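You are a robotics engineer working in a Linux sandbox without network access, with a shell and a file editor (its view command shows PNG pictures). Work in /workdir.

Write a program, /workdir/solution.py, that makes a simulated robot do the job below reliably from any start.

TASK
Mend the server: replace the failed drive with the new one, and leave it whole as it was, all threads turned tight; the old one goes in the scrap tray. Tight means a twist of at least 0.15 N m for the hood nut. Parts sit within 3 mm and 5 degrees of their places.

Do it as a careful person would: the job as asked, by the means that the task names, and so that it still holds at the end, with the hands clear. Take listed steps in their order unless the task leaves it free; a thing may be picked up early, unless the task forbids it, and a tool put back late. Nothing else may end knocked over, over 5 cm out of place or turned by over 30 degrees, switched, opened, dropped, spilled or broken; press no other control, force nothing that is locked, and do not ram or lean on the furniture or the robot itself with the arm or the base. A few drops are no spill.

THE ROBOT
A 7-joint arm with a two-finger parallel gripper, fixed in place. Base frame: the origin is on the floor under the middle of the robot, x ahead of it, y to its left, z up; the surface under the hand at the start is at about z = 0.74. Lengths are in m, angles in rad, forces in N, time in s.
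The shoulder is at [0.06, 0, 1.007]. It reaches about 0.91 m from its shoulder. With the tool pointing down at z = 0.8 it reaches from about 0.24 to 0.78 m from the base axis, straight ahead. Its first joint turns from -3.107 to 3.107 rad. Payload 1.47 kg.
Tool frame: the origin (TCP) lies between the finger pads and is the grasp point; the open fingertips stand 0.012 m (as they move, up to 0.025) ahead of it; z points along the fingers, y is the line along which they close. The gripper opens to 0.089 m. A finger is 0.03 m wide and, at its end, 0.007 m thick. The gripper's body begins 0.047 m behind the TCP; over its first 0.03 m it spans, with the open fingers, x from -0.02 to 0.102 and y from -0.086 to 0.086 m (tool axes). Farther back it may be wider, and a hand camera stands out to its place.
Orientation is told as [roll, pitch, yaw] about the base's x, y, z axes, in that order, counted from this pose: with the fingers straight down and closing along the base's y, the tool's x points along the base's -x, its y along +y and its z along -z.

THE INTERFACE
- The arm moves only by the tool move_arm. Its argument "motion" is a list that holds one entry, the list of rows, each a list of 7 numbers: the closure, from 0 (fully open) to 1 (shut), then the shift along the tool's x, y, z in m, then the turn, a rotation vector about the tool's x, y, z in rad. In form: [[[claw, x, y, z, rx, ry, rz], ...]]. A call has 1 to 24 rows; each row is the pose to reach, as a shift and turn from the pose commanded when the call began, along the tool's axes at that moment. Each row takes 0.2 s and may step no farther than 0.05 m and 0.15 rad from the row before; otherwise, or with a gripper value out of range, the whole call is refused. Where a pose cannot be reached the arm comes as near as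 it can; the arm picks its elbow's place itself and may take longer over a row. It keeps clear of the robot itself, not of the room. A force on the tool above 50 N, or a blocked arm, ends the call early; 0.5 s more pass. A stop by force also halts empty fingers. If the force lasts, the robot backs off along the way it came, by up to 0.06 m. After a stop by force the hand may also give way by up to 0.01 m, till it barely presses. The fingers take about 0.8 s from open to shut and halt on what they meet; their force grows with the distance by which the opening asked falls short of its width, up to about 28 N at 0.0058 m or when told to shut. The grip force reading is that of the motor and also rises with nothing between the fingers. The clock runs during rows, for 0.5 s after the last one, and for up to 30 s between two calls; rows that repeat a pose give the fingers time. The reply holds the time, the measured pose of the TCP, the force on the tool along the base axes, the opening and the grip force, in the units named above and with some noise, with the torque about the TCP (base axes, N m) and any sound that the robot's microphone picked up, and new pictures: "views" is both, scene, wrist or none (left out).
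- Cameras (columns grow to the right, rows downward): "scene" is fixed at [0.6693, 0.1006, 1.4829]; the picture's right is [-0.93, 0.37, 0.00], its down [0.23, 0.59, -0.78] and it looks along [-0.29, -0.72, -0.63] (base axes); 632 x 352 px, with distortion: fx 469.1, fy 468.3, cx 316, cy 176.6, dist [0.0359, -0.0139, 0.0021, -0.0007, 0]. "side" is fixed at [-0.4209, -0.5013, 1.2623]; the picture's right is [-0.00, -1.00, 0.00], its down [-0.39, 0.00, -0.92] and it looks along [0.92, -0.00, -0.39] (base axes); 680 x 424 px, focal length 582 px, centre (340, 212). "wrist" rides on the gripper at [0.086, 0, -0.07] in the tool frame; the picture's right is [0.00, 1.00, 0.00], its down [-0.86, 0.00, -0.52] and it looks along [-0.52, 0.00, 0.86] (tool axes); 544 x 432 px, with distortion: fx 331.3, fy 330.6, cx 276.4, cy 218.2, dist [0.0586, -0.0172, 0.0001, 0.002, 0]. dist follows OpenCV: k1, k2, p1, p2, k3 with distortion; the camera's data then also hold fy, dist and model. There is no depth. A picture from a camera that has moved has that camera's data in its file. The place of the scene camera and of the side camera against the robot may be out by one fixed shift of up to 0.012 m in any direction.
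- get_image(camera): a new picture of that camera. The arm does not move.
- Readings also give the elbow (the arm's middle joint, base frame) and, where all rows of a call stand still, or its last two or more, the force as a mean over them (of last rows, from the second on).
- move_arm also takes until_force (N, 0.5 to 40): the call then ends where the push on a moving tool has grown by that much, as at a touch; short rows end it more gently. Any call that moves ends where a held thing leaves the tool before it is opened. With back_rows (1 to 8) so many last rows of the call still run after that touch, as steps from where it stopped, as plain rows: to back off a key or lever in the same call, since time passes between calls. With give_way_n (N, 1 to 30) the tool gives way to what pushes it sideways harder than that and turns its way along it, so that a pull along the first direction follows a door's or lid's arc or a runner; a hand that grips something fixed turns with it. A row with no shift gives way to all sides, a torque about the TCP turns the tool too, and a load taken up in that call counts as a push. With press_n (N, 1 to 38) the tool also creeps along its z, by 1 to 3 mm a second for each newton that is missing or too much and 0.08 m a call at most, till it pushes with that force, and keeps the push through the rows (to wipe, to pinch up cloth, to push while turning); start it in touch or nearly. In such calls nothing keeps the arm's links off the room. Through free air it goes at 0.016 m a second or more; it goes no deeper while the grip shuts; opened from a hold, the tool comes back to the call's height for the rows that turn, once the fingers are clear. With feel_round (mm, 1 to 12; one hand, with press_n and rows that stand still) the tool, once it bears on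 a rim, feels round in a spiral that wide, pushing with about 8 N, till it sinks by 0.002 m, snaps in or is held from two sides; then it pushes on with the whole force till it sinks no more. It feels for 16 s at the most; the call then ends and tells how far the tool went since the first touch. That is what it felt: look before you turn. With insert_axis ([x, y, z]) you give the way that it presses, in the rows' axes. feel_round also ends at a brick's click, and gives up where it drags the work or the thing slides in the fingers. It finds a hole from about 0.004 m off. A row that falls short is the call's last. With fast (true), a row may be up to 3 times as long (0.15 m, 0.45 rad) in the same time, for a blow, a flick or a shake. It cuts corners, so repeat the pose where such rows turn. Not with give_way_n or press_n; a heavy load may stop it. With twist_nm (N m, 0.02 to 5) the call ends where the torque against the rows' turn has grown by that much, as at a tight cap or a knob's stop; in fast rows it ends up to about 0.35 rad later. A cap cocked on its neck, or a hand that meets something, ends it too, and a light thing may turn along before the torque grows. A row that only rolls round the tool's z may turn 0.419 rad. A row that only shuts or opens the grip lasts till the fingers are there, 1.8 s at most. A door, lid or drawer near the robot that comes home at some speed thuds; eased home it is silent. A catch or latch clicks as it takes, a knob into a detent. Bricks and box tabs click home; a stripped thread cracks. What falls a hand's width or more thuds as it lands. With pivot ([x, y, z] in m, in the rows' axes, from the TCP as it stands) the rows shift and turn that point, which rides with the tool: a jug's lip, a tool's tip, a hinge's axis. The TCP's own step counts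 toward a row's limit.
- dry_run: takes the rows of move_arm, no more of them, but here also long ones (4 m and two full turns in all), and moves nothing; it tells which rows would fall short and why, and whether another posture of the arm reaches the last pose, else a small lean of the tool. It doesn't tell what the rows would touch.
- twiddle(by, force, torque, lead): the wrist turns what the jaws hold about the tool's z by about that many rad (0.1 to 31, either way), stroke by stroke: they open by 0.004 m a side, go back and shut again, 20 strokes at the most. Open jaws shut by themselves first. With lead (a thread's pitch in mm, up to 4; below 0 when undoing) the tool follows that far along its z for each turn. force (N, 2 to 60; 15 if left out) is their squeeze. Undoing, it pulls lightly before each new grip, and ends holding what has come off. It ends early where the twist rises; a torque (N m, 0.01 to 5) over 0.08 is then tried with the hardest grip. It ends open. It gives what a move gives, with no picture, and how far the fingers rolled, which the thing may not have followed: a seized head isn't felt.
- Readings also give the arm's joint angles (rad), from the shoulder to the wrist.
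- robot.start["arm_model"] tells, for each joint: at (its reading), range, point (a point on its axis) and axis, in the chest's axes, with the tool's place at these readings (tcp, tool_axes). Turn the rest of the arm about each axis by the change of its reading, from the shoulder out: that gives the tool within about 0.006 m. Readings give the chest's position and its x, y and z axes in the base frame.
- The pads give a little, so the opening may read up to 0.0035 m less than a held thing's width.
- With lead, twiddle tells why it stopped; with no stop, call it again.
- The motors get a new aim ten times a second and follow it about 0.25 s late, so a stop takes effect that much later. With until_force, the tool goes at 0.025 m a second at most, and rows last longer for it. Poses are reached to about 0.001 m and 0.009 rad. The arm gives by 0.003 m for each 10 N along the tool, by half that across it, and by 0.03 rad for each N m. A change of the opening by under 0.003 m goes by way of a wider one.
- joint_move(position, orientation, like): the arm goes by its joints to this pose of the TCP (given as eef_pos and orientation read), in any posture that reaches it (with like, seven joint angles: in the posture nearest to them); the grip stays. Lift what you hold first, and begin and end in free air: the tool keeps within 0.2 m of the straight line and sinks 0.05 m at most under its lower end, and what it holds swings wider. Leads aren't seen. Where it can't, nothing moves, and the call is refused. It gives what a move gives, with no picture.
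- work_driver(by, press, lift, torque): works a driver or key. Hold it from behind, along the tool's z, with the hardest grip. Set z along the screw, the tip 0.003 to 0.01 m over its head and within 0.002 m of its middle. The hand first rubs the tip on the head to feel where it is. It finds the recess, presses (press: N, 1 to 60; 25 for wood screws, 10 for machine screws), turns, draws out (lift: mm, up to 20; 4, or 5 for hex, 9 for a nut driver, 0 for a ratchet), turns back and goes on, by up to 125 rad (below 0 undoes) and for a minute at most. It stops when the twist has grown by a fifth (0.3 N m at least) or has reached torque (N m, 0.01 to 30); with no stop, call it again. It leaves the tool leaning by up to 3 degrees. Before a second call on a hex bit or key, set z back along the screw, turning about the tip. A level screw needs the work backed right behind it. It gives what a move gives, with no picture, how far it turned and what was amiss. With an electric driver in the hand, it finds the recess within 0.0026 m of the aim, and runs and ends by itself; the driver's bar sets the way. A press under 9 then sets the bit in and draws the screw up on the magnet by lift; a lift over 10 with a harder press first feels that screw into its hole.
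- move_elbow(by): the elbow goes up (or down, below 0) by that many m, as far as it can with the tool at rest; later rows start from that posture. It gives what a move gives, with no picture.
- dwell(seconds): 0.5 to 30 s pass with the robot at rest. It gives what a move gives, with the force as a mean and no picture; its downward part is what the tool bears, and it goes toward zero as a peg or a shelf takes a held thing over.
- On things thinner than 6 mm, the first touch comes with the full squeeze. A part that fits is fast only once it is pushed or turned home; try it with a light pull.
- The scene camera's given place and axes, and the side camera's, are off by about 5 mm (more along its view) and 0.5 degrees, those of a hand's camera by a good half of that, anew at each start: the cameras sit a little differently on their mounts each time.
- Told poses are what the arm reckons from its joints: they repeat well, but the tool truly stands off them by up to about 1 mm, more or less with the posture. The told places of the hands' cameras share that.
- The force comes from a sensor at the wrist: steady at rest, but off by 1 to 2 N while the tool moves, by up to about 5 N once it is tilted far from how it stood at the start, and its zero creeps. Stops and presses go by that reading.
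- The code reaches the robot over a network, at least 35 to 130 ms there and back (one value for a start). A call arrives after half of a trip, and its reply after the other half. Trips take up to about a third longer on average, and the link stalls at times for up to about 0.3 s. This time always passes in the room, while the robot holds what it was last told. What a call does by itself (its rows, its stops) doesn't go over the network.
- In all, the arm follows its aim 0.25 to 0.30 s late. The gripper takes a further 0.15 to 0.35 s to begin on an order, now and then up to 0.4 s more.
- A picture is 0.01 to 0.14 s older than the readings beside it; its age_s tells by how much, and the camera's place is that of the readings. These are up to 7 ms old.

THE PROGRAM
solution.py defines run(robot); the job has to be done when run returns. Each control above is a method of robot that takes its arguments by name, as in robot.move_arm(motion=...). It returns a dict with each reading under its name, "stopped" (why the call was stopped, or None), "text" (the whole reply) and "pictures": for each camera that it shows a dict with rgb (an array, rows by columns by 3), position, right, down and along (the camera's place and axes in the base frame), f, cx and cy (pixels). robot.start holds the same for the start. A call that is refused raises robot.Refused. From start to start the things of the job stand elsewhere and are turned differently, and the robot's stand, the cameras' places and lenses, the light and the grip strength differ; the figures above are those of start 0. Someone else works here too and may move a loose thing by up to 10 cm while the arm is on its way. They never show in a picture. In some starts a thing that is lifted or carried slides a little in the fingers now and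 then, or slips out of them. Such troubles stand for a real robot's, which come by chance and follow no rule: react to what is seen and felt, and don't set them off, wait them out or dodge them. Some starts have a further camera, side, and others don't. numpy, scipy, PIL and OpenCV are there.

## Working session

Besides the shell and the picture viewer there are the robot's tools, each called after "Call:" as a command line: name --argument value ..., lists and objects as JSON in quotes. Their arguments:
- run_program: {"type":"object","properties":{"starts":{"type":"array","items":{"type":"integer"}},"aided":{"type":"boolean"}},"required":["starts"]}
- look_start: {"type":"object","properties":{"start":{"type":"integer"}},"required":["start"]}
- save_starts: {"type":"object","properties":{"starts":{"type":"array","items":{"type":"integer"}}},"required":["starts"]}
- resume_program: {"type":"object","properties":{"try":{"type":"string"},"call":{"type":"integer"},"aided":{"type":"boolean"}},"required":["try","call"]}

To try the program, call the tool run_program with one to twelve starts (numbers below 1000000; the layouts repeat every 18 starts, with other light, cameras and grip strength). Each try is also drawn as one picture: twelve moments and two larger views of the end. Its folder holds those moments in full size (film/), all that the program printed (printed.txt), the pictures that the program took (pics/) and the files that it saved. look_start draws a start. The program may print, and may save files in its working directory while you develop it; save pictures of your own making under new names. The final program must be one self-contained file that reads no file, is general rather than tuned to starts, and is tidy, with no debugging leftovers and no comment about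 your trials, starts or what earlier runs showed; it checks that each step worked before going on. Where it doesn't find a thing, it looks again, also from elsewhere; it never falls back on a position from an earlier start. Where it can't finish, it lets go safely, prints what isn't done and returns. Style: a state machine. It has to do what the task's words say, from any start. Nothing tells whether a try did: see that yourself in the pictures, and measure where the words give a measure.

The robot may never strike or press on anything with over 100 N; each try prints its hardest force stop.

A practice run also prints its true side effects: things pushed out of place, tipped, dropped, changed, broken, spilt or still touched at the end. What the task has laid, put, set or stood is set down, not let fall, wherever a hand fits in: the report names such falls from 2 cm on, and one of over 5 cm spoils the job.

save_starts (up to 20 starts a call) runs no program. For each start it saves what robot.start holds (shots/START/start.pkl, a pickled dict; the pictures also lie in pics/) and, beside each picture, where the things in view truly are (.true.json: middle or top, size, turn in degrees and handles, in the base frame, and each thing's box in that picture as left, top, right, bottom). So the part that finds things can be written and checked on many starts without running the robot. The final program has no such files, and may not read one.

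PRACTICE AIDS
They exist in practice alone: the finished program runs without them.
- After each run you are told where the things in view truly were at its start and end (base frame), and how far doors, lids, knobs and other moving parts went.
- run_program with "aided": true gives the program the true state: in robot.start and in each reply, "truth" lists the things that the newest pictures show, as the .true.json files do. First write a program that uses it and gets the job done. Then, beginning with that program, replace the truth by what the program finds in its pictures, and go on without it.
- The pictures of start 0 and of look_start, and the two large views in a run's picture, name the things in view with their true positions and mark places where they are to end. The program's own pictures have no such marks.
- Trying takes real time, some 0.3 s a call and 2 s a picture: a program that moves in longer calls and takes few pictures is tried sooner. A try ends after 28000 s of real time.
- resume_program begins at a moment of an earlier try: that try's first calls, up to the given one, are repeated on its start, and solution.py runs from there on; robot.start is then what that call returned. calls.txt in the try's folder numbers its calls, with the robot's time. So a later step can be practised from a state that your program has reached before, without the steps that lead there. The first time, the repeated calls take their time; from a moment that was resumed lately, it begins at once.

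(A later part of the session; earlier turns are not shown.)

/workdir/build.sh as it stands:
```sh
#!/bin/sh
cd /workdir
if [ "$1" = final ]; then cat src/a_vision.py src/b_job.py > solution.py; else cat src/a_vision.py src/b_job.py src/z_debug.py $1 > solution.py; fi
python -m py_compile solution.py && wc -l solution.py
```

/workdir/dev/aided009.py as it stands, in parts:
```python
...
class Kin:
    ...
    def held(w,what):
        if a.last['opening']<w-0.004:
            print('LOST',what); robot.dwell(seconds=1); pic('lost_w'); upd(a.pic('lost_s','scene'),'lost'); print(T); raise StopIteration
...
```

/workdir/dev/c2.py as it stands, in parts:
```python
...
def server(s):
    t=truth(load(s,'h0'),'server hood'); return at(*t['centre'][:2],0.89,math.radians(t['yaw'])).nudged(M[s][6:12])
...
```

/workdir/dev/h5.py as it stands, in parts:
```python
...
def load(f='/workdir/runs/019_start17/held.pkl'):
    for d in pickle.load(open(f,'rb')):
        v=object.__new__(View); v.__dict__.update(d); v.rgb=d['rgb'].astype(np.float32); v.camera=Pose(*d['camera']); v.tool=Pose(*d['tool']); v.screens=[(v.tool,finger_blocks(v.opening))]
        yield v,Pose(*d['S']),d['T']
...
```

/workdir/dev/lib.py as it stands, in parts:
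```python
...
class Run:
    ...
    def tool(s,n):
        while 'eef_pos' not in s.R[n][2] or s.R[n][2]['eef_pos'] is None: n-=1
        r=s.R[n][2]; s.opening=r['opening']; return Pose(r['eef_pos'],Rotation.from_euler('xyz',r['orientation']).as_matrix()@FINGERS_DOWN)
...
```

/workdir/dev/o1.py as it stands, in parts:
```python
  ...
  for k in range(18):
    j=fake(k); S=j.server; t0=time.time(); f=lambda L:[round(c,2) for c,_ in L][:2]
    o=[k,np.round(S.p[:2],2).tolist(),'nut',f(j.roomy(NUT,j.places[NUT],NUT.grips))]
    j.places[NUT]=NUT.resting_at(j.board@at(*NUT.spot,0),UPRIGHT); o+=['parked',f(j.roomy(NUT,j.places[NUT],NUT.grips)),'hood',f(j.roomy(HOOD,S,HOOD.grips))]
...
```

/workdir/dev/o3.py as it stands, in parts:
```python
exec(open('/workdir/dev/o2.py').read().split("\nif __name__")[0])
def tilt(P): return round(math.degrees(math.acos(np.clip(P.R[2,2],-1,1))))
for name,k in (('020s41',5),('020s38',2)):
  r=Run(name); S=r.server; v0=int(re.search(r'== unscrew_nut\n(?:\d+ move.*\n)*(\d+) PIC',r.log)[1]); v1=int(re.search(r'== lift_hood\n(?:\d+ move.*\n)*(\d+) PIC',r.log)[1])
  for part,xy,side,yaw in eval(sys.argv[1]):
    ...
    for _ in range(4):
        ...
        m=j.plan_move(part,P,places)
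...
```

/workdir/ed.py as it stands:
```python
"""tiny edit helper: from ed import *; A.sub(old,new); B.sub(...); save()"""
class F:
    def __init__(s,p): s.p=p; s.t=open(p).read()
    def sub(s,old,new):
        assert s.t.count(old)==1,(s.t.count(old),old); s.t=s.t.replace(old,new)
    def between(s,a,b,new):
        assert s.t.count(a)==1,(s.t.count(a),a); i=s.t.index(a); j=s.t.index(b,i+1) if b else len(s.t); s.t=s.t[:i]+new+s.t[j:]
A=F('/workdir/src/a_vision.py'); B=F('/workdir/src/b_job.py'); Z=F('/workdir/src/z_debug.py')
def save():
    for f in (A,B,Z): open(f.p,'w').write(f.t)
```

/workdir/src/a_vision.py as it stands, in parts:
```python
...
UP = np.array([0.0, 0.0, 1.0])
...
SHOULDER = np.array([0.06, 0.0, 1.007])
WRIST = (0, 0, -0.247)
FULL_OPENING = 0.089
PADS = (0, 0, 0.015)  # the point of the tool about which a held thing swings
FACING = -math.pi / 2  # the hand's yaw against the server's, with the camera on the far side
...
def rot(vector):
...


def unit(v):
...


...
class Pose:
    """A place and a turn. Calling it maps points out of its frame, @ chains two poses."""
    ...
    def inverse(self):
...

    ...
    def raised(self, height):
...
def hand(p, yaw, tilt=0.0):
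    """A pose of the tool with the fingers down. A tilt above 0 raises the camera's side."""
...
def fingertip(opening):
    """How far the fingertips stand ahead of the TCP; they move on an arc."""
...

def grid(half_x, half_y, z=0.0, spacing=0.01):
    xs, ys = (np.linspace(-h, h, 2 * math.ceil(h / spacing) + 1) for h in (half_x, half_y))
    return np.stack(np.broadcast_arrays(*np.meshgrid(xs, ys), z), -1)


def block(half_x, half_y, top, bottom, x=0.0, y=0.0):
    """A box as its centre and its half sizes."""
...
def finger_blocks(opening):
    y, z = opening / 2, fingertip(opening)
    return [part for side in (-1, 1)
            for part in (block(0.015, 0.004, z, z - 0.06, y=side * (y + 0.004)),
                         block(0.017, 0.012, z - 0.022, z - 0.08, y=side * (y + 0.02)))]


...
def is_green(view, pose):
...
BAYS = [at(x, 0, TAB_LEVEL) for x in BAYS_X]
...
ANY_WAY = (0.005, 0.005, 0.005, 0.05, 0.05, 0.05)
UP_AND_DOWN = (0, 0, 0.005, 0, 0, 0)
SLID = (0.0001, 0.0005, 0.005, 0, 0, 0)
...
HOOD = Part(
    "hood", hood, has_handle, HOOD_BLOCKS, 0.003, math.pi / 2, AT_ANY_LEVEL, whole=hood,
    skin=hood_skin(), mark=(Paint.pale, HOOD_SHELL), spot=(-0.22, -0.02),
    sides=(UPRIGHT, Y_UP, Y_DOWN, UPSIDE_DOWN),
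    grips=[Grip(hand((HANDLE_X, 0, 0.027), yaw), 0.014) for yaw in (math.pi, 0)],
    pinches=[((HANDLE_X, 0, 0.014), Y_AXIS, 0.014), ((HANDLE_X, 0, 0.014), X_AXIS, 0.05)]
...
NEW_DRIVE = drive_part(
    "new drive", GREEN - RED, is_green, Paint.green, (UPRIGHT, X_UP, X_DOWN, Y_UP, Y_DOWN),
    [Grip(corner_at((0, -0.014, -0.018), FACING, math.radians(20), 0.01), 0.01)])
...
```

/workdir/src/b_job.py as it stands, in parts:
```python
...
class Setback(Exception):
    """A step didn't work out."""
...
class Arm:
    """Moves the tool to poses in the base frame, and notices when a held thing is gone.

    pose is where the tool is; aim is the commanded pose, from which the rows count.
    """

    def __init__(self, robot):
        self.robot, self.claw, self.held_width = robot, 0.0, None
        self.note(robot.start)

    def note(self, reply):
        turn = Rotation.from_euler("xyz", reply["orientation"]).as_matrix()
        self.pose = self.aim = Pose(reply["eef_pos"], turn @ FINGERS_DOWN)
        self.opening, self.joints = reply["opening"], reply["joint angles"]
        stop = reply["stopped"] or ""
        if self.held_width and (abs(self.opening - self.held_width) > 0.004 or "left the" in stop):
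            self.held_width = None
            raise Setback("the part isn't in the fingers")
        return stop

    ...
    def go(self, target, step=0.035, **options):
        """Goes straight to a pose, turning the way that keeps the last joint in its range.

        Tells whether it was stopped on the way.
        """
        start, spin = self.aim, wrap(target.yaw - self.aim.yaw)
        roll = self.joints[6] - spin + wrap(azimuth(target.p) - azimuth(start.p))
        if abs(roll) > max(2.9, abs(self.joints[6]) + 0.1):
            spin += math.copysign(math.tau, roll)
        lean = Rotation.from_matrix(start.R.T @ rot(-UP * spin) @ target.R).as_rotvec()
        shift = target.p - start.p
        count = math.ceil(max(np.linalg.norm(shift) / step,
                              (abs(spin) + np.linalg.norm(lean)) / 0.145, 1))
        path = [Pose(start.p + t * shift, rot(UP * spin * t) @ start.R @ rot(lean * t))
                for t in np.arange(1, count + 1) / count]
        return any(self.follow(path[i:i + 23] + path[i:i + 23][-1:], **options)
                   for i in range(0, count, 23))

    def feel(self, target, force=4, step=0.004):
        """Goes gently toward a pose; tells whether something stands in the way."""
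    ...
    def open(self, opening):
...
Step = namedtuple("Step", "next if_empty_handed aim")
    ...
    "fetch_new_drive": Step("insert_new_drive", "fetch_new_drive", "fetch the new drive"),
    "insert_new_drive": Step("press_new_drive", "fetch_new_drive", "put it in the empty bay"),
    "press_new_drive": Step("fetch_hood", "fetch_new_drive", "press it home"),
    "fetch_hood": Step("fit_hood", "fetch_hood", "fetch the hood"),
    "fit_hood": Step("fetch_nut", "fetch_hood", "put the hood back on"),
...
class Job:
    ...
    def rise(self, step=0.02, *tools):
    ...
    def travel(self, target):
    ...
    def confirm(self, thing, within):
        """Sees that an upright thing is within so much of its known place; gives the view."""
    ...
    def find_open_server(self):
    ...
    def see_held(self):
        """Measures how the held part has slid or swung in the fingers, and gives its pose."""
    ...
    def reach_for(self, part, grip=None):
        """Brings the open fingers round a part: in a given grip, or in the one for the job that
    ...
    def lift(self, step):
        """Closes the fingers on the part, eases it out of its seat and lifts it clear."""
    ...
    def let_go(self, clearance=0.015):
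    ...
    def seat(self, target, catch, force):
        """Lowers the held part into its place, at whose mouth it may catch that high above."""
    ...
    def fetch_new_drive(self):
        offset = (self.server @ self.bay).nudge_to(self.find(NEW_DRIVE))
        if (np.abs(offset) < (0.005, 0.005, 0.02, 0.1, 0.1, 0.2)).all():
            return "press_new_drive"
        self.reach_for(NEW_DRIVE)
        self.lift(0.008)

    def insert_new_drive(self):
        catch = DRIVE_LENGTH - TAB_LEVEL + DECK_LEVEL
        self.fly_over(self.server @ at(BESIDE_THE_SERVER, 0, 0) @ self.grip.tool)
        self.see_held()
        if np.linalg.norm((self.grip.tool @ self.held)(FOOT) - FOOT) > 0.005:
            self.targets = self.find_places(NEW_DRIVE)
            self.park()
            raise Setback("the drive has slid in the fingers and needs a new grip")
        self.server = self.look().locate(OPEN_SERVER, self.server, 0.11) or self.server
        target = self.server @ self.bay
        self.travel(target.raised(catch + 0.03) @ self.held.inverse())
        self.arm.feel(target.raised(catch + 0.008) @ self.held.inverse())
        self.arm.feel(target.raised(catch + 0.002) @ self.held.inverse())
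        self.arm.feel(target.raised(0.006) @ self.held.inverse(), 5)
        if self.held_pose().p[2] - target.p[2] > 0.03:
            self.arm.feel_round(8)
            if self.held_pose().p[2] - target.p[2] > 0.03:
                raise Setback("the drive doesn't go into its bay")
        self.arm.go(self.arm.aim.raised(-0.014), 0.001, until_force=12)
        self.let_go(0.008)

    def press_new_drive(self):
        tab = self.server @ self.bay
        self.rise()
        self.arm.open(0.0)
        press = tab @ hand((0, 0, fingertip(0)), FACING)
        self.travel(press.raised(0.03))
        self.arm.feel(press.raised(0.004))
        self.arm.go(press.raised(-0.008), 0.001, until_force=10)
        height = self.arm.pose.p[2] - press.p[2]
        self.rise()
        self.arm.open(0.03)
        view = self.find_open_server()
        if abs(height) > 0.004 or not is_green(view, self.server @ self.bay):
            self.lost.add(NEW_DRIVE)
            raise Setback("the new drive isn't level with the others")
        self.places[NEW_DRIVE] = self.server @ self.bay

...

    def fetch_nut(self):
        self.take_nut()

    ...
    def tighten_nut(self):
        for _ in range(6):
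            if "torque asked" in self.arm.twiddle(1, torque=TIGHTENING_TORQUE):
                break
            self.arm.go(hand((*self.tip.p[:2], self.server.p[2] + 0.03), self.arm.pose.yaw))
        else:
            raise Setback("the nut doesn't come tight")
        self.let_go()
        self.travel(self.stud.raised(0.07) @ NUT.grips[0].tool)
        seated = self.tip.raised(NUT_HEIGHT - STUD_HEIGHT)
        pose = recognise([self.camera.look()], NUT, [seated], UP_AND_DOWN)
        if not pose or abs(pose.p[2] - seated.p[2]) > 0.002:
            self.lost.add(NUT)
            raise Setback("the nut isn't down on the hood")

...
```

```bash
cd /workdir && for f in runs/0{13,18,20,21,23}_*/log.txt; do awk -v f=$f '/^==/{s=$2} /heard: [a-z, ]*pop/ && s!~/drive/{print f, s, $1, substr($0,index($0,"heard"),70)}' $f; done; python - <<'EOF'
import pickle,glob
for f in glob.glob('/workdir/runs/02[013]*/rec.pkl'):
    for n,(k,_,r) in enumerate(pickle.load(open(f,'rb'))):
        if k=='get_image' and set(r)-{'truth'}!={'stopped','text','pictures'}: print(f,n,list(r))
EOF
cat > tmp/e1.py <<'EOF'
from ed import *
A.sub('''            for part in (block(0.015, 0.004, z, z - 0.06, y=side * (y + 0.004)),
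''','''            for part in (block(0.015, 0.004, z, z - 0.01, y=side * (y + 0.004)),
                         block(0.015, 0.007, z - 0.01, z - 0.022, y=side * (y + 0.007)),
''')
A.sub("UP_AND_DOWN = (0, 0, 0.005, 0, 0, 0)","UP_AND_DOWN = (0.0003, 0.0003, 0.005, 0, 0, 0)")
A.sub('''FULL_OPENING = 0.089
''','''REACH = 0.71  # from the shoulder to the wrist
FULL_OPENING = 0.089
''')
A.sub('''def grid(half_x''','''def within_reach(tool):
    """The tool drawn in on its level, as far as the arm's length asks."""
    x, y, z = tool(WRIST) - SHOULDER
    excess = math.hypot(x, y) - math.sqrt(max(REACH ** 2 - z ** 2, 0))
    return Pose(tool.p - max(excess, 0) * unit(np.array([x, y, 0])), tool.R)


def grid(half_x''')
B.sub('''        path = [Pose(start.p + t * shift, rot(UP * spin * t) @ start.R @ rot(lean * t))
''','''        path = [within_reach(Pose(start.p + t * shift, rot(UP * spin * t) @ start.R @ rot(lean * t)))
''')
B.sub('''    pose is where the tool is; aim is the commanded pose, from which the rows count.
''','''    pose is where the tool is; aim is the commanded pose, from which the rows count;
    heard_pop tells that a drive was heard to leave its socket.
''')
B.sub("self.robot, self.claw, self.held_width = robot, 0.0, None","self.robot, self.claw, self.held_width, self.heard_pop = robot, 0.0, None, False")
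B.sub('''        stop = reply["stopped"] or ""
''','''        self.heard_pop |= "pop" in reply.get("heard", "")
        stop = reply["stopped"] or ""
''')
B.sub('''    "insert_new_drive": Step("press_new_drive", "fetch_new_drive", "put it in the empty bay"),
    "press_new_drive": Step("fetch_hood", "fetch_new_drive", "press it home"),
''','''    "insert_new_drive": Step("press_drives", "fetch_new_drive", "put it in the empty bay"),
    "press_drives": Step("fetch_hood", "fetch_new_drive", "press the drives home"),
''')
B.sub('return "press_new_drive"','return "press_drives"')
B.sub("self.let_go(0.008)","self.let_go(0.004)")
B.between("    def press_new_drive(self):","    def fetch_nut(self):",'''    def press_drives(self):
        """Presses on all the tabs, as the work beside a drive may have loosened it."""
        self.rise()
        self.arm.open(0.0)
        self.arm.heard_pop, heights = False, []
        presses = [self.server @ bay @ hand((0, 0, fingertip(0)), FACING) for bay in BAYS]
        self.travel(presses[0].raised(0.03))
        for press in presses:
            self.arm.feel(press.raised(0.02), step=0.005)
            self.arm.feel(press.raised(0.004))
            self.arm.go(press.raised(-0.008), 0.001, until_force=10)
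            heights.append(self.arm.pose.p[2] - press.p[2])
            self.arm.go(press.raised(0.025))
        self.rise()
        self.arm.open(0.03)
        view = self.find_open_server()
        if np.ptp(heights) > 0.002 or not is_green(view, self.server @ self.bay):
            self.lost.add(NEW_DRIVE)
            raise Setback("the new drive isn't level with the others")
        self.places[NEW_DRIVE] = self.server @ self.bay
        if self.arm.heard_pop:
            raise Setback("a drive has come loose")

    def fetch_hood(self):
        if self.arm.heard_pop:
            return "lift_hood"
        self.reach_for(HOOD)
        self.lift(0.015)

    def fit_hood(self):
        self.travel(self.server.raised(0.06) @ self.held.inverse())
        self.see_held()
        self.seat(self.server, 0.017, 5)
        self.let_go()
        self.rise()
        self.places[HOOD] = self.server
        self.confirm(HOOD, 0.003)
        if self.arm.heard_pop:
            raise Setback("a drive has come loose under the hood")

''')
B.sub("abs(pose.p[2] - seated.p[2]) > 0.002:","abs(pose.p[2] - seated.p[2]) > 0.0025:")
save()
EOF
PYTHONPATH=. python tmp/e1.py && ./build.sh && sed -i 's/f=lambda L:\[round(c,2) for c,_ in L\]\[:2\]/f=lambda a:[round(c,2) for c in sorted(j.crowding(a[0],a[1],g) for g in a[2])][:2]/; s/f(j.roomy(/f((/g' dev/o1.py && python dev/o1.py | cut -c1-220 | sed -n '1p;2p;5p;7p;12p;17p'; python dev/o3.py "[(NUT,(0.15,-0.1),UPSIDE_DOWN,20),(NUT,(0.0,-0.07),UPRIGHT,20),(NEW_DRIVE,(0.13,-0.12),X_UP,0),(NEW_DRIVE,(0.12,-0.1),Y_UP,80),(OLD_DRIVE,(0.0,-0.11),X_UP,10),(HOOD,(-0.22,0),UPSIDE_DOWN,10)]" | head -6
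```

```text
runs/020_start36/log.txt fit_hood 139 heard: pop
runs/020_start39/log.txt park_hood 63 heard: pop, pop
runs/020_start39/log.txt lift_hood 85 heard: pop
runs/020_start41/log.txt set_part_right 132 heard: pop, pop, pop; stopped in row 5: the force on the tool passed i
/workdir/runs/020_start42/rec.pkl 2 ['stopped', 'text', 'taken', 'truth', 'pictures']
/workdir/runs/020_start42/rec.pkl 4 ['stopped', 'text', 'taken', 'truth', 'pictures']
/workdir/runs/020_start42/rec.pkl 6 ['stopped', 'text', 'taken', 'truth', 'pictures']
/workdir/runs/020_start42/rec.pkl 8 ['stopped', 'text', 'taken', 'truth', 'pictures']
/workdir/runs/020_start42/rec.pkl 10 ['stopped', 'text', 'taken', 'truth', 'pictures']
/workdir/runs/020_start42/rec.pkl 12 ['stopped', 'text', 'taken', 'truth', 'pictures']
/workdir/runs/020_start42/rec.pkl 14 ['stopped', 'text', 'taken', 'truth', 'pictures']
/workdir/runs/020_start42/rec.pkl 16 ['stopped', 'text', 'taken', 'truth', 'pictures']
/workdir/runs/020_start42/rec.pkl 18 ['stopped', 'text', 'taken', 'truth', 'pictures']
/workdir/runs/020_start42/rec.pkl 21 ['stopped', 'text', 'taken', 'truth', 'pictures']
/workdir/runs/020_start42/rec.pkl 26 ['stopped', 'text', 'taken', 'truth', 'pictures']
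/workdir/runs/020_start42/rec.pkl 38 ['stopped', 'text', 'taken', 'truth', 'pictures']
/workdir/runs/020_start42/rec.pkl 42 ['stopped', 'text', 'taken', 'truth', 'pictures']
/workdir/runs/020_start42/rec.pkl 45 ['stopped', 'text', 'taken', 'truth', 'pictures']
/workdir/runs/020_start42/rec.pkl 47 ['stopped', 'text', 'taken', 'truth', 'pictures']
/workdir/runs/020_start42/rec.pkl 50 ['stopped', 'text', 'taken', 'truth', 'pictures']
/workdir/runs/020_start42/rec.pkl 55 ['stopped', 'text', 'taken', 'truth', 'pictures']
/workdir/runs/020_start42/rec.pkl 66 ['stopped', 'text', 'taken', 'truth', 'pictures']
/workdir/runs/020_start42/rec.pkl 68 ['stopped', 'text', 'taken', 'truth', 'pictures']
/workdir/runs/020_start42/rec.pkl 70 ['stopped', 'text', 'taken', 'truth', 'pictures']
/workdir/runs/020_start42/rec.pkl 72 ['stopped', 'text', 'taken', 'truth', 'pictures']
/workdir/runs/020_start42/rec.pkl 74 ['stopped', 'text', 'taken', 'truth', 'pictures']
/workdir/runs/020_start42/rec.pkl 84 ['stopped', 'text', 'taken', 'truth', 'pictures']
/workdir/runs/020_start42/rec.pkl 86 ['stopped', 'text', 'taken', 'truth', 'pictures']
/workdir/runs/020_start42/rec.pkl 89 ['stopped', 'text', 'taken', 'truth', 'pictures']
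/workdir/runs/020_start42/rec.pkl 98 ['stopped', 'text', 'taken', 'truth', 'pictures']
/workdir/runs/020_start42/rec.pkl 102 ['stopped', 'text', 'taken', 'truth', 'pictures']
/workdir/runs/020_start42/rec.pkl 107 ['stopped', 'text', 'taken', 'truth', 'pictures']
/workdir/runs/020_start42/rec.pkl 112 ['stopped', 'text', 'taken', 'truth', 'pictures']
/workdir/runs/020_start42/rec.pkl 113 ['stopped', 'text', 'taken', 'truth', 'pictures']
/workdir/runs/020_start42/rec.pkl 130 ['stopped', 'text', 'taken', 'truth', 'pictures']
/workdir/runs/020_start42/rec.pkl 134 ['stopped', 'text', 'taken', 'truth', 'pictures']
/workdir/runs/020_start42/rec.pkl 139 ['stopped', 'text', 'taken', 'truth', 'pictures']
/workdir/runs/020_start42/rec.pkl 148 ['stopped', 'text', 'taken', 'truth', 'pictures']
/workdir/runs/020_start42/rec.pkl 150 ['stopped', 'text', 'taken', 'truth', 'pictures']
/workdir/runs/020_start42/rec.pkl 152 ['stopped', 'text', 'taken', 'truth', 'pictures']
/workdir/runs/020_start42/rec.pkl 154 ['stopped', 'text', 'taken', 'truth', 'pictures']
/workdir/runs/020_start42/rec.pkl 158 ['stopped', 'text', 'taken', 'truth', 'pictures']
/workdir/runs/020_start42/rec.pkl 163 ['stopped', 'text', 'taken', 'truth', 'pictures']
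/workdir/runs/020_start42/rec.pkl 169 ['stopped', 'text', 'taken', 'truth', 'pictures']
/workdir/runs/020_start42/rec.pkl 175 ['stopped', 'text', 'taken', 'truth', 'pictures']
/workdir/runs/020_start42/rec.pkl 178 ['stopped', 'text', 'taken', 'truth', 'pictures']
/workdir/runs/020_start42/rec.pkl 182 ['stopped', 'text', 'taken', 'truth', 'pictures']
/workdir/runs/020_start42/rec.pkl 187 ['stopped', 'text', 'taken', 'truth', 'pictures']
/workdir/runs/020_start42/rec.pkl 192 ['stopped', 'text', 'taken', 'truth', 'pictures']
/workdir/runs/020_start42/rec.pkl 193 ['stopped', 'text', 'taken', 'truth', 'pictures']
/workdir/runs/020_start42/rec.pkl 199 ['stopped', 'text', 'taken', 'truth', 'pictures']
/workdir/runs/020_start42/rec.pkl 208 ['stopped', 'text', 'taken', 'truth', 'pictures']
/workdir/runs/020_start43/rec.pkl 2 ['stopped', 'text', 'taken', 'truth', 'pictures']
/workdir/runs/020_start43/rec.pkl 4 ['stopped', 'text', 'taken', 'truth', 'pictures']
/workdir/runs/020_start43/rec.pkl 6 ['stopped', 'text', 'taken', 'truth', 'pictures']
/workdir/runs/020_start43/rec.pkl 8 ['stopped', 'text', 'taken', 'truth', 'pictures']
/workdir/runs/020_start43/rec.pkl 10 ['stopped', 'text', 'taken', 'truth', 'pictures']
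/workdir/runs/020_start43/rec.pkl 12 ['stopped', 'text', 'taken', 'truth', 'pictures']
/workdir/runs/020_start43/rec.pkl 15 ['stopped', 'text', 'taken', 'truth', 'pictures']
/workdir/runs/020_start43/rec.pkl 18 ['stopped', 'text', 'taken', 'truth', 'pictures']
/workdir/runs/020_start43/rec.pkl 20 ['stopped', 'text', 'taken', 'truth', 'pictures']
/workdir/runs/020_start43/rec.pkl 23 ['stopped', 'text', 'taken', 'truth', 'pictures']
/workdir/runs/020_start43/rec.pkl 28 ['stopped', 'text', 'taken', 'truth', 'pictures']
/workdir/runs/020_start43/rec.pkl 40 ['stopped', 'text', 'taken', 'truth', 'pictures']
/workdir/runs/020_start43/rec.pkl 44 ['stopped', 'text', 'taken', 'truth', 'pictures']
/workdir/runs/020_start43/rec.pkl 47 ['stopped', 'text', 'taken', 'truth', 'pictures']
/workdir/runs/020_start43/rec.pkl 49 ['stopped', 'text', 'taken', 'truth', 'pictures']
/workdir/runs/020_start43/rec.pkl 52 ['stopped', 'text', 'taken', 'truth', 'pictures']
/workdir/runs/020_start43/rec.pkl 57 ['stopped', 'text', 'taken', 'truth', 'pictures']
/workdir/runs/020_start43/rec.pkl 63 ['stopped', 'text', 'taken', 'truth', 'pictures']
/workdir/runs/020_start43/rec.pkl 67 ['stopped', 'text', 'taken', 'truth', 'pictures']
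/workdir/runs/020_start43/rec.pkl 70 ['stopped', 'text', 'taken', 'truth', 'pictures']
/workdir/runs/020_start43/rec.pkl 72 ['stopped', 'text', 'taken', 'truth', 'pictures']
/workdir/runs/020_start43/rec.pkl 82 ['stopped', 'text', 'taken', 'truth', 'pictures']
/workdir/runs/020_start43/rec.pkl 88 ['stopped', 'text', 'taken', 'truth', 'pictures']
/workdir/runs/020_start43/rec.pkl 90 ['stopped', 'text', 'taken', 'truth', 'pictures']
/workdir/runs/020_start43/rec.pkl 92 ['stopped', 'text', 'taken', 'truth', 'pictures']
/workdir/runs/020_start43/rec.pkl 94 ['stopped', 'text', 'taken', 'truth', 'pictures']
/workdir/runs/020_start43/rec.pkl 96 ['stopped', 'text', 'taken', 'truth', 'pictures']
/workdir/runs/020_start43/rec.pkl 98 ['stopped', 'text', 'taken', 'truth', 'pictures']
/workdir/runs/020_start43/rec.pkl 100 ['stopped', 'text', 'taken', 'truth', 'pictures']
/workdir/runs/020_start43/rec.pkl 102 ['stopped', 'text', 'taken', 'truth', 'pictures']
/workdir/runs/020_start43/rec.pkl 105 ['stopped', 'text', 'taken', 'truth', 'pictures']
/workdir/runs/020_start43/rec.pkl 107 ['stopped', 'text', 'taken', 'truth', 'pictures']
/workdir/runs/020_start43/rec.pkl 109 ['stopped', 'text', 'taken', 'truth', 'pictures']
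/workdir/runs/020_start43/rec.pkl 111 ['stopped', 'text', 'taken', 'truth', 'pictures']
/workdir/runs/020_start43/rec.pkl 113 ['stopped', 'text', 'taken', 'truth', 'pictures']
/workdir/runs/020_start43/rec.pkl 115 ['stopped', 'text', 'taken', 'truth', 'pictures']
/workdir/runs/020_start43/rec.pkl 117 ['stopped', 'text', 'taken', 'truth', 'pictures']
/workdir/runs/020_start43/rec.pkl 119 ['stopped', 'text', 'taken', 'truth', 'pictures']
/workdir/runs/020_start43/rec.pkl 122 ['stopped', 'text', 'taken', 'truth', 'pictures']
/workdir/runs/020_start43/rec.pkl 124 ['stopped', 'text', 'taken', 'truth', 'pictures']
/workdir/runs/020_start43/rec.pkl 126 ['stopped', 'text', 'taken', 'truth', 'pictures']
/workdir/runs/020_start43/rec.pkl 128 ['stopped', 'text', 'taken', 'truth', 'pictures']
/workdir/runs/020_start43/rec.pkl 130 ['stopped', 'text', 'taken', 'truth', 'pictures']
/workdir/runs/020_start43/rec.pkl 132 ['stopped', 'text', 'taken', 'truth', 'pictures']
/workdir/runs/020_start43/rec.pkl 134 ['stopped', 'text', 'taken', 'truth', 'pictures']
/workdir/runs/020_start43/rec.pkl 136 ['stopped', 'text', 'taken', 'truth', 'pictures']
/workdir/runs/020_start43/rec.pkl 139 ['stopped', 'text', 'taken', 'truth', 'pictures']
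/workdir/runs/020_start43/rec.pkl 141 ['stopped', 'text', 'taken', 'truth', 'pictures']
/workdir/runs/020_start43/rec.pkl 143 ['stopped', 'text', 'taken', 'truth', 'pictures']
/workdir/runs/020_start43/rec.pkl 145 ['stopped', 'text', 'taken', 'truth', 'pictures']
/workdir/runs/020_start43/rec.pkl 147 ['stopped', 'text', 'taken', 'truth', 'pictures']
/workdir/runs/020_start43/rec.pkl 149 ['stopped', 'text', 'taken', 'truth', 'pictures']
/workdir/runs/020_start43/rec.pkl 151 ['stopped', 'text', 'taken', 'truth', 'pictures']
/workdir/runs/020_start43/rec.pkl 153 ['stopped', 'text', 'taken', 'truth', 'pictures']
/workdir/runs/020_start43/rec.pkl 156 ['stopped', 'text', 'taken', 'truth', 'pictures']
/workdir/runs/020_start43/rec.pkl 158 ['stopped', 'text', 'taken', 'truth', 'pictures']
/workdir/runs/020_start43/rec.pkl 160 ['stopped', 'text', 'taken', 'truth', 'pictures']
/workdir/runs/020_start43/rec.pkl 162 ['stopped', 'text', 'taken', 'truth', 'pictures']
/workdir/runs/020_start43/rec.pkl 164 ['stopped', 'text', 'taken', 'truth', 'pictures']
/workdir/runs/020_start43/rec.pkl 166 ['stopped', 'text', 'taken', 'truth', 'pictures']
/workdir/runs/020_start43/rec.pkl 168 ['stopped', 'text', 'taken', 'truth', 'pictures']
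/workdir/runs/020_start43/rec.pkl 170 ['stopped', 'text', 'taken', 'truth', 'pictures']
/workdir/runs/020_start43/rec.pkl 173 ['stopped', 'text', 'taken', 'truth', 'pictures']
/workdir/runs/020_start43/rec.pkl 175 ['stopped', 'text', 'taken', 'truth', 'pictures']
/workdir/runs/020_start43/rec.pkl 177 ['stopped', 'text', 'taken', 'truth', 'pictures']
/workdir/runs/020_start43/rec.pkl 179 ['stopped', 'text', 'taken', 'truth', 'pictures']
/workdir/runs/020_start43/rec.pkl 181 ['stopped', 'text', 'taken', 'truth', 'pictures']
/workdir/runs/020_start43/rec.pkl 183 ['stopped', 'text', 'taken', 'truth', 'pictures']
/workdir/runs/020_start43/rec.pkl 185 ['stopped', 'text', 'taken', 'truth', 'pictures']
/workdir/runs/020_start43/rec.pkl 187 ['stopped', 'text', 'taken', 'truth', 'pictures']
/workdir/runs/020_start43/rec.pkl 190 ['stopped', 'text', 'taken', 'truth', 'pictures']
/workdir/runs/020_start43/rec.pkl 192 ['stopped', 'text', 'taken', 'truth', 'pictures']
/workdir/runs/020_start43/rec.pkl 194 ['stopped', 'text', 'taken', 'truth', 'pictures']
/workdir/runs/020_start43/rec.pkl 196 ['stopped', 'text', 'taken', 'truth', 'pictures']
/workdir/runs/020_start43/rec.pkl 198 ['stopped', 'text', 'taken', 'truth', 'pictures']
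/workdir/runs/020_start43/rec.pkl 200 ['stopped', 'text', 'taken', 'truth', 'pictures']
/workdir/runs/020_start43/rec.pkl 202 ['stopped', 'text', 'taken', 'truth', 'pictures']
/workdir/runs/020_start43/rec.pkl 204 ['stopped', 'text', 'taken', 'truth', 'pictures']
/workdir/runs/023_start204/rec.pkl 2 ['stopped', 'text', 'taken', 'pictures']
/workdir/runs/023_start204/rec.pkl 4 ['stopped', 'text', 'taken', 'pictures']
/workdir/runs/023_start204/rec.pkl 6 ['stopped', 'text', 'taken', 'pictures']
/workdir/runs/023_start204/rec.pkl 8 ['stopped', 'text', 'taken', 'pictures']
/workdir/runs/023_start204/rec.pkl 10 ['stopped', 'text', 'taken', 'pictures']
/workdir/runs/023_start204/rec.pkl 12 ['stopped', 'text', 'taken', 'pictures']
/workdir/runs/023_start204/rec.pkl 14 ['stopped', 'text', 'taken', 'pictures']
/workdir/runs/023_start204/rec.pkl 16 ['stopped', 'text', 'taken', 'pictures']
/workdir/runs/023_start204/rec.pkl 18 ['stopped', 'text', 'taken', 'pictures']
/workdir/runs/023_start204/rec.pkl 21 ['stopped', 'text', 'taken', 'pictures']
/workdir/runs/023_start204/rec.pkl 26 ['stopped', 'text', 'taken', 'pictures']
/workdir/runs/023_start204/rec.pkl 37 ['stopped', 'text', 'taken', 'pictures']
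/workdir/runs/023_start204/rec.pkl 43 ['stopped', 'text', 'taken', 'pictures']
/workdir/runs/023_start204/rec.pkl 46 ['stopped', 'text', 'taken', 'pictures']
/workdir/runs/023_start204/rec.pkl 48 ['stopped', 'text', 'taken', 'pictures']
/workdir/runs/023_start204/rec.pkl 51 ['stopped', 'text', 'taken', 'pictures']
/workdir/runs/023_start204/rec.pkl 56 ['stopped', 'text', 'taken', 'pictures']
/workdir/runs/023_start204/rec.pkl 61 ['stopped', 'text', 'taken', 'pictures']
/workdir/runs/023_start204/rec.pkl 67 ['stopped', 'text', 'taken', 'pictures']
/workdir/runs/023_start204/rec.pkl 70 ['stopped', 'text', 'taken', 'pictures']
/workdir/runs/023_start204/rec.pkl 72 ['stopped', 'text', 'taken', 'pictures']
/workdir/runs/023_start204/rec.pkl 83 ['stopped', 'text', 'taken', 'pictures']
/workdir/runs/023_start204/rec.pkl 85 ['stopped', 'text', 'taken', 'pictures']
/workdir/runs/023_start204/rec.pkl 90 ['stopped', 'text', 'taken', 'pictures']
/workdir/runs/023_start204/rec.pkl 94 ['stopped', 'text', 'taken', 'pictures']
/workdir/runs/023_start204/rec.pkl 98 ['stopped', 'text', 'taken', 'pictures']
/workdir/runs/023_start204/rec.pkl 103 ['stopped', 'text', 'taken', 'pictures']
/workdir/runs/023_start204/rec.pkl 108 ['stopped', 'text', 'taken', 'pictures']
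/workdir/runs/023_start204/rec.pkl 109 ['stopped', 'text', 'taken', 'pictures']
/workdir/runs/023_start204/rec.pkl 126 ['stopped', 'text', 'taken', 'pictures']
/workdir/runs/023_start204/rec.pkl 130 ['stopped', 'text', 'taken', 'pictures']
/workdir/runs/023_start204/rec.pkl 135 ['stopped', 'text', 'taken', 'pictures']
/workdir/runs/023_start204/rec.pkl 141 ['stopped', 'text', 'taken', 'pictures']
/workdir/runs/023_start204/rec.pkl 147 ['stopped', 'text', 'taken', 'pictures']
/workdir/runs/023_start204/rec.pkl 150 ['stopped', 'text', 'taken', 'pictures']
/workdir/runs/023_start204/rec.pkl 154 ['stopped', 'text', 'taken', 'pictures']
/workdir/runs/023_start204/rec.pkl 159 ['stopped', 'text', 'taken', 'pictures']
/workdir/runs/023_start204/rec.pkl 164 ['stopped', 'text', 'taken', 'pictures']
/workdir/runs/023_start204/rec.pkl 165 ['stopped', 'text', 'taken', 'pictures']
/workdir/runs/023_start204/rec.pkl 171 ['stopped', 'text', 'taken', 'pictures']
/workdir/runs/023_start204/rec.pkl 180 ['stopped', 'text', 'taken', 'pictures']
/workdir/runs/020_start37/rec.pkl 2 ['stopped', 'text', 'taken', 'truth', 'pictures']
/workdir/runs/020_start37/rec.pkl 4 ['stopped', 'text', 'taken', 'truth', 'pictures']
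/workdir/runs/020_start37/rec.pkl 6 ['stopped', 'text', 'taken', 'truth', 'pictures']
/workdir/runs/020_start37/rec.pkl 8 ['stopped', 'text', 'taken', 'truth', 'pictures']
/workdir/runs/020_start37/rec.pkl 10 ['stopped', 'text', 'taken', 'truth', 'pictures']
/workdir/runs/020_start37/rec.pkl 12 ['stopped', 'text', 'taken', 'truth', 'pictures']
< truncated lines 178-1325 >
...49/rec.pkl 206 ['stopped', 'text', 'taken', 'truth', 'pictures']
/workdir/runs/021_start49/rec.pkl 211 ['stopped', 'text', 'taken', 'truth', 'pictures']
/workdir/runs/021_start49/rec.pkl 217 ['stopped', 'text', 'taken', 'truth', 'pictures']
/workdir/runs/021_start49/rec.pkl 218 ['stopped', 'text', 'taken', 'truth', 'pictures']
/workdir/runs/021_start49/rec.pkl 224 ['stopped', 'text', 'taken', 'truth', 'pictures']
/workdir/runs/021_start49/rec.pkl 233 ['stopped', 'text', 'taken', 'truth', 'pictures']
/workdir/runs/020_start38/rec.pkl 2 ['stopped', 'text', 'taken', 'truth', 'pictures']
/workdir/runs/020_start38/rec.pkl 4 ['stopped', 'text', 'taken', 'truth', 'pictures']
/workdir/runs/020_start38/rec.pkl 6 ['stopped', 'text', 'taken', 'truth', 'pictures']
/workdir/runs/020_start38/rec.pkl 8 ['stopped', 'text', 'taken', 'truth', 'pictures']
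/workdir/runs/020_start38/rec.pkl 10 ['stopped', 'text', 'taken', 'truth', 'pictures']
/workdir/runs/020_start38/rec.pkl 12 ['stopped', 'text', 'taken', 'truth', 'pictures']
/workdir/runs/020_start38/rec.pkl 15 ['stopped', 'text', 'taken', 'truth', 'pictures']
/workdir/runs/020_start38/rec.pkl 18 ['stopped', 'text', 'taken', 'truth', 'pictures']
/workdir/runs/020_start38/rec.pkl 20 ['stopped', 'text', 'taken', 'truth', 'pictures']
/workdir/runs/020_start38/rec.pkl 23 ['stopped', 'text', 'taken', 'truth', 'pictures']
/workdir/runs/020_start38/rec.pkl 28 ['stopped', 'text', 'taken', 'truth', 'pictures']
/workdir/runs/020_start38/rec.pkl 39 ['stopped', 'text', 'taken', 'truth', 'pictures']
/workdir/runs/020_start38/rec.pkl 43 ['stopped', 'text', 'taken', 'truth', 'pictures']
/workdir/runs/020_start38/rec.pkl 46 ['stopped', 'text', 'taken', 'truth', 'pictures']
/workdir/runs/020_start38/rec.pkl 48 ['stopped', 'text', 'taken', 'truth', 'pictures']
/workdir/runs/020_start38/rec.pkl 51 ['stopped', 'text', 'taken', 'truth', 'pictures']
/workdir/runs/020_start38/rec.pkl 56 ['stopped', 'text', 'taken', 'truth', 'pictures']
/workdir/runs/020_start38/rec.pkl 67 ['stopped', 'text', 'taken', 'truth', 'pictures']
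/workdir/runs/020_start38/rec.pkl 69 ['stopped', 'text', 'taken', 'truth', 'pictures']
/workdir/runs/020_start38/rec.pkl 71 ['stopped', 'text', 'taken', 'truth', 'pictures']
/workdir/runs/020_start38/rec.pkl 73 ['stopped', 'text', 'taken', 'truth', 'pictures']
/workdir/runs/020_start38/rec.pkl 75 ['stopped', 'text', 'taken', 'truth', 'pictures']
/workdir/runs/020_start38/rec.pkl 85 ['stopped', 'text', 'taken', 'truth', 'pictures']
/workdir/runs/020_start38/rec.pkl 87 ['stopped', 'text', 'taken', 'truth', 'pictures']
/workdir/runs/020_start38/rec.pkl 91 ['stopped', 'text', 'taken', 'truth', 'pictures']
/workdir/runs/020_start38/rec.pkl 101 ['stopped', 'text', 'taken', 'truth', 'pictures']
/workdir/runs/020_start38/rec.pkl 106 ['stopped', 'text', 'taken', 'truth', 'pictures']
/workdir/runs/020_start38/rec.pkl 111 ['stopped', 'text', 'taken', 'truth', 'pictures']
/workdir/runs/020_start38/rec.pkl 119 ['stopped', 'text', 'taken', 'truth', 'pictures']
/workdir/runs/020_start38/rec.pkl 121 ['stopped', 'text', 'taken', 'truth', 'pictures']
/workdir/runs/020_start38/rec.pkl 123 ['stopped', 'text', 'taken', 'truth', 'pictures']
/workdir/runs/020_start38/rec.pkl 125 ['stopped', 'text', 'taken', 'truth', 'pictures']
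/workdir/runs/020_start38/rec.pkl 129 ['stopped', 'text', 'taken', 'truth', 'pictures']
/workdir/runs/020_start38/rec.pkl 134 ['stopped', 'text', 'taken', 'truth', 'pictures']
/workdir/runs/020_start38/rec.pkl 139 ['stopped', 'text', 'taken', 'truth', 'pictures']
/workdir/runs/020_start38/rec.pkl 140 ['stopped', 'text', 'taken', 'truth', 'pictures']
/workdir/runs/020_start38/rec.pkl 157 ['stopped', 'text', 'taken', 'truth', 'pictures']
/workdir/runs/020_start38/rec.pkl 161 ['stopped', 'text', 'taken', 'truth', 'pictures']
/workdir/runs/020_start38/rec.pkl 166 ['stopped', 'text', 'taken', 'truth', 'pictures']
/workdir/runs/020_start38/rec.pkl 170 ['stopped', 'text', 'taken', 'truth', 'pictures']
/workdir/runs/020_start38/rec.pkl 172 ['stopped', 'text', 'taken', 'truth', 'pictures']
/workdir/runs/020_start38/rec.pkl 174 ['stopped', 'text', 'taken', 'truth', 'pictures']
/workdir/runs/020_start38/rec.pkl 176 ['stopped', 'text', 'taken', 'truth', 'pictures']
/workdir/runs/020_start38/rec.pkl 178 ['stopped', 'text', 'taken', 'truth', 'pictures']
/workdir/runs/020_start38/rec.pkl 180 ['stopped', 'text', 'taken', 'truth', 'pictures']
/workdir/runs/020_start38/rec.pkl 182 ['stopped', 'text', 'taken', 'truth', 'pictures']
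/workdir/runs/020_start38/rec.pkl 185 ['stopped', 'text', 'taken', 'truth', 'pictures']
/workdir/runs/020_start38/rec.pkl 187 ['stopped', 'text', 'taken', 'truth', 'pictures']
/workdir/runs/020_start38/rec.pkl 189 ['stopped', 'text', 'taken', 'truth', 'pictures']
/workdir/runs/020_start38/rec.pkl 191 ['stopped', 'text', 'taken', 'truth', 'pictures']
/workdir/runs/020_start38/rec.pkl 193 ['stopped', 'text', 'taken', 'truth', 'pictures']
/workdir/runs/020_start38/rec.pkl 195 ['stopped', 'text', 'taken', 'truth', 'pictures']
/workdir/runs/020_start38/rec.pkl 197 ['stopped', 'text', 'taken', 'truth', 'pictures']
/workdir/runs/020_start38/rec.pkl 200 ['stopped', 'text', 'taken', 'truth', 'pictures']
/workdir/runs/020_start38/rec.pkl 202 ['stopped', 'text', 'taken', 'truth', 'pictures']
/workdir/runs/020_start38/rec.pkl 204 ['stopped', 'text', 'taken', 'truth', 'pictures']
/workdir/runs/020_start38/rec.pkl 206 ['stopped', 'text', 'taken', 'truth', 'pictures']
/workdir/runs/020_start38/rec.pkl 209 ['stopped', 'text', 'taken', 'truth', 'pictures']
/workdir/runs/020_start38/rec.pkl 211 ['stopped', 'text', 'taken', 'truth', 'pictures']
/workdir/runs/020_start38/rec.pkl 213 ['stopped', 'text', 'taken', 'truth', 'pictures']
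/workdir/runs/020_start38/rec.pkl 215 ['stopped', 'text', 'taken', 'truth', 'pictures']
/workdir/runs/020_start38/rec.pkl 217 ['stopped', 'text', 'taken', 'truth', 'pictures']
/workdir/runs/020_start38/rec.pkl 219 ['stopped', 'text', 'taken', 'truth', 'pictures']
/workdir/runs/020_start38/rec.pkl 221 ['stopped', 'text', 'taken', 'truth', 'pictures']
/workdir/runs/020_start38/rec.pkl 223 ['stopped', 'text', 'taken', 'truth', 'pictures']
/workdir/runs/020_start38/rec.pkl 225 ['stopped', 'text', 'taken', 'truth', 'pictures']
/workdir/runs/020_start38/rec.pkl 227 ['stopped', 'text', 'taken', 'truth', 'pictures']
/workdir/runs/020_start38/rec.pkl 229 ['stopped', 'text', 'taken', 'truth', 'pictures']
/workdir/runs/020_start38/rec.pkl 232 ['stopped', 'text', 'taken', 'truth', 'pictures']
/workdir/runs/020_start38/rec.pkl 234 ['stopped', 'text', 'taken', 'truth', 'pictures']
/workdir/runs/020_start38/rec.pkl 236 ['stopped', 'text', 'taken', 'truth', 'pictures']
/workdir/runs/020_start38/rec.pkl 239 ['stopped', 'text', 'taken', 'truth', 'pictures']
/workdir/runs/020_start38/rec.pkl 242 ['stopped', 'text', 'taken', 'truth', 'pictures']
/workdir/runs/020_start38/rec.pkl 244 ['stopped', 'text', 'taken', 'truth', 'pictures']
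/workdir/runs/020_start38/rec.pkl 246 ['stopped', 'text', 'taken', 'truth', 'pictures']
/workdir/runs/020_start38/rec.pkl 249 ['stopped', 'text', 'taken', 'truth', 'pictures']
/workdir/runs/020_start38/rec.pkl 251 ['stopped', 'text', 'taken', 'truth', 'pictures']
/workdir/runs/020_start38/rec.pkl 253 ['stopped', 'text', 'taken', 'truth', 'pictures']
/workdir/runs/020_start38/rec.pkl 256 ['stopped', 'text', 'taken', 'truth', 'pictures']
/workdir/runs/020_start38/rec.pkl 258 ['stopped', 'text', 'taken', 'truth', 'pictures']
/workdir/runs/020_start38/rec.pkl 262 ['stopped', 'text', 'taken', 'truth', 'pictures']
/workdir/runs/020_start38/rec.pkl 267 ['stopped', 'text', 'taken', 'truth', 'pictures']
/workdir/runs/020_start38/rec.pkl 273 ['stopped', 'text', 'taken', 'truth', 'pictures']
/workdir/runs/020_start38/rec.pkl 279 ['stopped', 'text', 'taken', 'truth', 'pictures']
/workdir/runs/020_start38/rec.pkl 282 ['stopped', 'text', 'taken', 'truth', 'pictures']
/workdir/runs/020_start38/rec.pkl 286 ['stopped', 'text', 'taken', 'truth', 'pictures']
/workdir/runs/020_start38/rec.pkl 291 ['stopped', 'text', 'taken', 'truth', 'pictures']
/workdir/runs/020_start38/rec.pkl 296 ['stopped', 'text', 'taken', 'truth', 'pictures']
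/workdir/runs/020_start38/rec.pkl 297 ['stopped', 'text', 'taken', 'truth', 'pictures']
/workdir/runs/020_start38/rec.pkl 303 ['stopped', 'text', 'taken', 'truth', 'pictures']
/workdir/runs/020_start38/rec.pkl 312 ['stopped', 'text', 'taken', 'truth', 'pictures']
/workdir/runs/020_start39/rec.pkl 2 ['stopped', 'text', 'taken', 'truth', 'pictures']
/workdir/runs/020_start39/rec.pkl 4 ['stopped', 'text', 'taken', 'truth', 'pictures']
/workdir/runs/020_start39/rec.pkl 6 ['stopped', 'text', 'taken', 'truth', 'pictures']
/workdir/runs/020_start39/rec.pkl 8 ['stopped', 'text', 'taken', 'truth', 'pictures']
/workdir/runs/020_start39/rec.pkl 10 ['stopped', 'text', 'taken', 'truth', 'pictures']
/workdir/runs/020_start39/rec.pkl 12 ['stopped', 'text', 'taken', 'truth', 'pictures']
/workdir/runs/020_start39/rec.pkl 14 ['stopped', 'text', 'taken', 'truth', 'pictures']
/workdir/runs/020_start39/rec.pkl 16 ['stopped', 'text', 'taken', 'truth', 'pictures']
/workdir/runs/020_start39/rec.pkl 18 ['stopped', 'text', 'taken', 'truth', 'pictures']
/workdir/runs/020_start39/rec.pkl 21 ['stopped', 'text', 'taken', 'truth', 'pictures']
/workdir/runs/020_start39/rec.pkl 26 ['stopped', 'text', 'taken', 'truth', 'pictures']
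/workdir/runs/020_start39/rec.pkl 43 ['stopped', 'text', 'taken', 'truth', 'pictures']
/workdir/runs/020_start39/rec.pkl 45 ['stopped', 'text', 'taken', 'truth', 'pictures']
/workdir/runs/020_start39/rec.pkl 47 ['stopped', 'text', 'taken', 'truth', 'pictures']
/workdir/runs/020_start39/rec.pkl 49 ['stopped', 'text', 'taken', 'truth', 'pictures']
/workdir/runs/020_start39/rec.pkl 51 ['stopped', 'text', 'taken', 'truth', 'pictures']
/workdir/runs/020_start39/rec.pkl 54 ['stopped', 'text', 'taken', 'truth', 'pictures']
/workdir/runs/020_start39/rec.pkl 59 ['stopped', 'text', 'taken', 'truth', 'pictures']
/workdir/runs/020_start39/rec.pkl 68 ['stopped', 'text', 'taken', 'truth', 'pictures']
/workdir/runs/020_start39/rec.pkl 70 ['stopped', 'text', 'taken', 'truth', 'pictures']
/workdir/runs/020_start39/rec.pkl 72 ['stopped', 'text', 'taken', 'truth', 'pictures']
/workdir/runs/020_start39/rec.pkl 74 ['stopped', 'text', 'taken', 'truth', 'pictures']
/workdir/runs/020_start39/rec.pkl 76 ['stopped', 'text', 'taken', 'truth', 'pictures']
/workdir/runs/020_start39/rec.pkl 89 ['stopped', 'text', 'taken', 'truth', 'pictures']
/workdir/runs/020_start39/rec.pkl 93 ['stopped', 'text', 'taken', 'truth', 'pictures']
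/workdir/runs/020_start39/rec.pkl 96 ['stopped', 'text', 'taken', 'truth', 'pictures']
/workdir/runs/020_start39/rec.pkl 98 ['stopped', 'text', 'taken', 'truth', 'pictures']
/workdir/runs/020_start39/rec.pkl 108 ['stopped', 'text', 'taken', 'truth', 'pictures']
/workdir/runs/020_start39/rec.pkl 110 ['stopped', 'text', 'taken', 'truth', 'pictures']
/workdir/runs/020_start39/rec.pkl 113 ['stopped', 'text', 'taken', 'truth', 'pictures']
/workdir/runs/020_start39/rec.pkl 122 ['stopped', 'text', 'taken', 'truth', 'pictures']
/workdir/runs/020_start39/rec.pkl 126 ['stopped', 'text', 'taken', 'truth', 'pictures']
/workdir/runs/020_start39/rec.pkl 131 ['stopped', 'text', 'taken', 'truth', 'pictures']
/workdir/runs/020_start39/rec.pkl 136 ['stopped', 'text', 'taken', 'truth', 'pictures']
/workdir/runs/020_start39/rec.pkl 137 ['stopped', 'text', 'taken', 'truth', 'pictures']
/workdir/runs/020_start39/rec.pkl 154 ['stopped', 'text', 'taken', 'truth', 'pictures']
/workdir/runs/020_start39/rec.pkl 158 ['stopped', 'text', 'taken', 'truth', 'pictures']
/workdir/runs/020_start39/rec.pkl 163 ['stopped', 'text', 'taken', 'truth', 'pictures']
/workdir/runs/020_start39/rec.pkl 167 ['stopped', 'text', 'taken', 'truth', 'pictures']
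/workdir/runs/020_start39/rec.pkl 169 ['stopped', 'text', 'taken', 'truth', 'pictures']
/workdir/runs/020_start39/rec.pkl 171 ['stopped', 'text', 'taken', 'truth', 'pictures']
/workdir/runs/020_start39/rec.pkl 173 ['stopped', 'text', 'taken', 'truth', 'pictures']
/workdir/runs/020_start39/rec.pkl 177 ['stopped', 'text', 'taken', 'truth', 'pictures']
/workdir/runs/020_start39/rec.pkl 182 ['stopped', 'text', 'taken', 'truth', 'pictures']
/workdir/runs/020_start39/rec.pkl 188 ['stopped', 'text', 'taken', 'truth', 'pictures']
/workdir/runs/020_start39/rec.pkl 194 ['stopped', 'text', 'taken', 'truth', 'pictures']
/workdir/runs/020_start39/rec.pkl 197 ['stopped', 'text', 'taken', 'truth', 'pictures']
/workdir/runs/020_start39/rec.pkl 201 ['stopped', 'text', 'taken', 'truth', 'pictures']
/workdir/runs/020_start39/rec.pkl 206 ['stopped', 'text', 'taken', 'truth', 'pictures']
/workdir/runs/020_start39/rec.pkl 211 ['stopped', 'text', 'taken', 'truth', 'pictures']
/workdir/runs/020_start39/rec.pkl 212 ['stopped', 'text', 'taken', 'truth', 'pictures']
/workdir/runs/020_start39/rec.pkl 218 ['stopped', 'text', 'taken', 'truth', 'pictures']
/workdir/runs/020_start39/rec.pkl 227 ['stopped', 'text', 'taken', 'truth', 'pictures']
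1710 solution.py
0 [0.41, -0.48] nut [np.float64(0.38), np.float64(0.38)] parked [np.float64(0.38), np.float64(0.38)] hood [np.float64(0.0), np.float64(0.0)] parked [np.float64(0.0), np.float64(0.0)] old [np.float64(0.0), np.float64(0.0)
1 [0.44, -0.51] nut [np.float64(0.59), np.float64(0.59)] parked [np.float64(0.38), np.float64(0.38)] hood [np.float64(0.0), np.float64(0.0)] parked [np.float64(0.0), np.float64(0.0)] old [np.float64(0.0), np.float64(0.0)
4 [0.41, -0.41] nut [np.float64(0.38), np.float64(0.38)] parked [np.float64(0.38), np.float64(0.38)] hood [np.float64(0.0), np.float64(0.0)] parked [np.float64(0.0), np.float64(0.0)] old [np.float64(0.0), np.float64(0.0)
6 [0.48, -0.48] nut [np.float64(0.38), np.float64(0.38)] parked [np.float64(0.38), np.float64(0.38)] hood [np.float64(0.0), np.float64(0.0)] parked [np.float64(0.0), np.float64(0.0)] old [np.float64(0.0), 0] [np.float64(
11 [0.51, -0.44] nut [np.float64(0.38), np.float64(0.38)] parked [np.float64(0.38), np.float64(0.38)] hood [np.float64(0.0), np.float64(0.0)] parked [np.float64(0.0), np.float64(0.0)] old [np.float64(0.25), np.float64(0.
16 [0.41, -0.34] nut [np.float64(0.38), np.float64(0.38)] parked [np.float64(0.38), np.float64(0.38)] hood [np.float64(0.0), np.float64(0.0)] parked [np.float64(0.0), np.float64(0.0)] old [np.float64(0.0), np.float64(0.0
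020s41 nut (0.15, -0.1) 180 20 108 w25 (-160,29) -> (-150,-60) t90 | w25 (-150,29) -> (-90,-60) t0 | OK 11s
020s41 nut (0.0, -0.07) 0 20 108 w25 (-100,-44) -> (-120,-44) t0 | OK 2s
020s41 new drive (0.13, -0.12) 90 0 160 w76 (0,29) -> (-90,-59) t0 | OK 1s
020s41 new drive (0.12, -0.1) 90 80 160 w17 (-10,-44) -> (150,44) t0 | OK 1s
020s41 failed drive (0.0, -0.11) 90 10 160 OK 0s
020s41 hood (-0.22, 0) 180 10 144 w2 (-80,-45) -> (0,44) t90 | w50 (0,-29) -> (29,60) t0 | OK 5s
```

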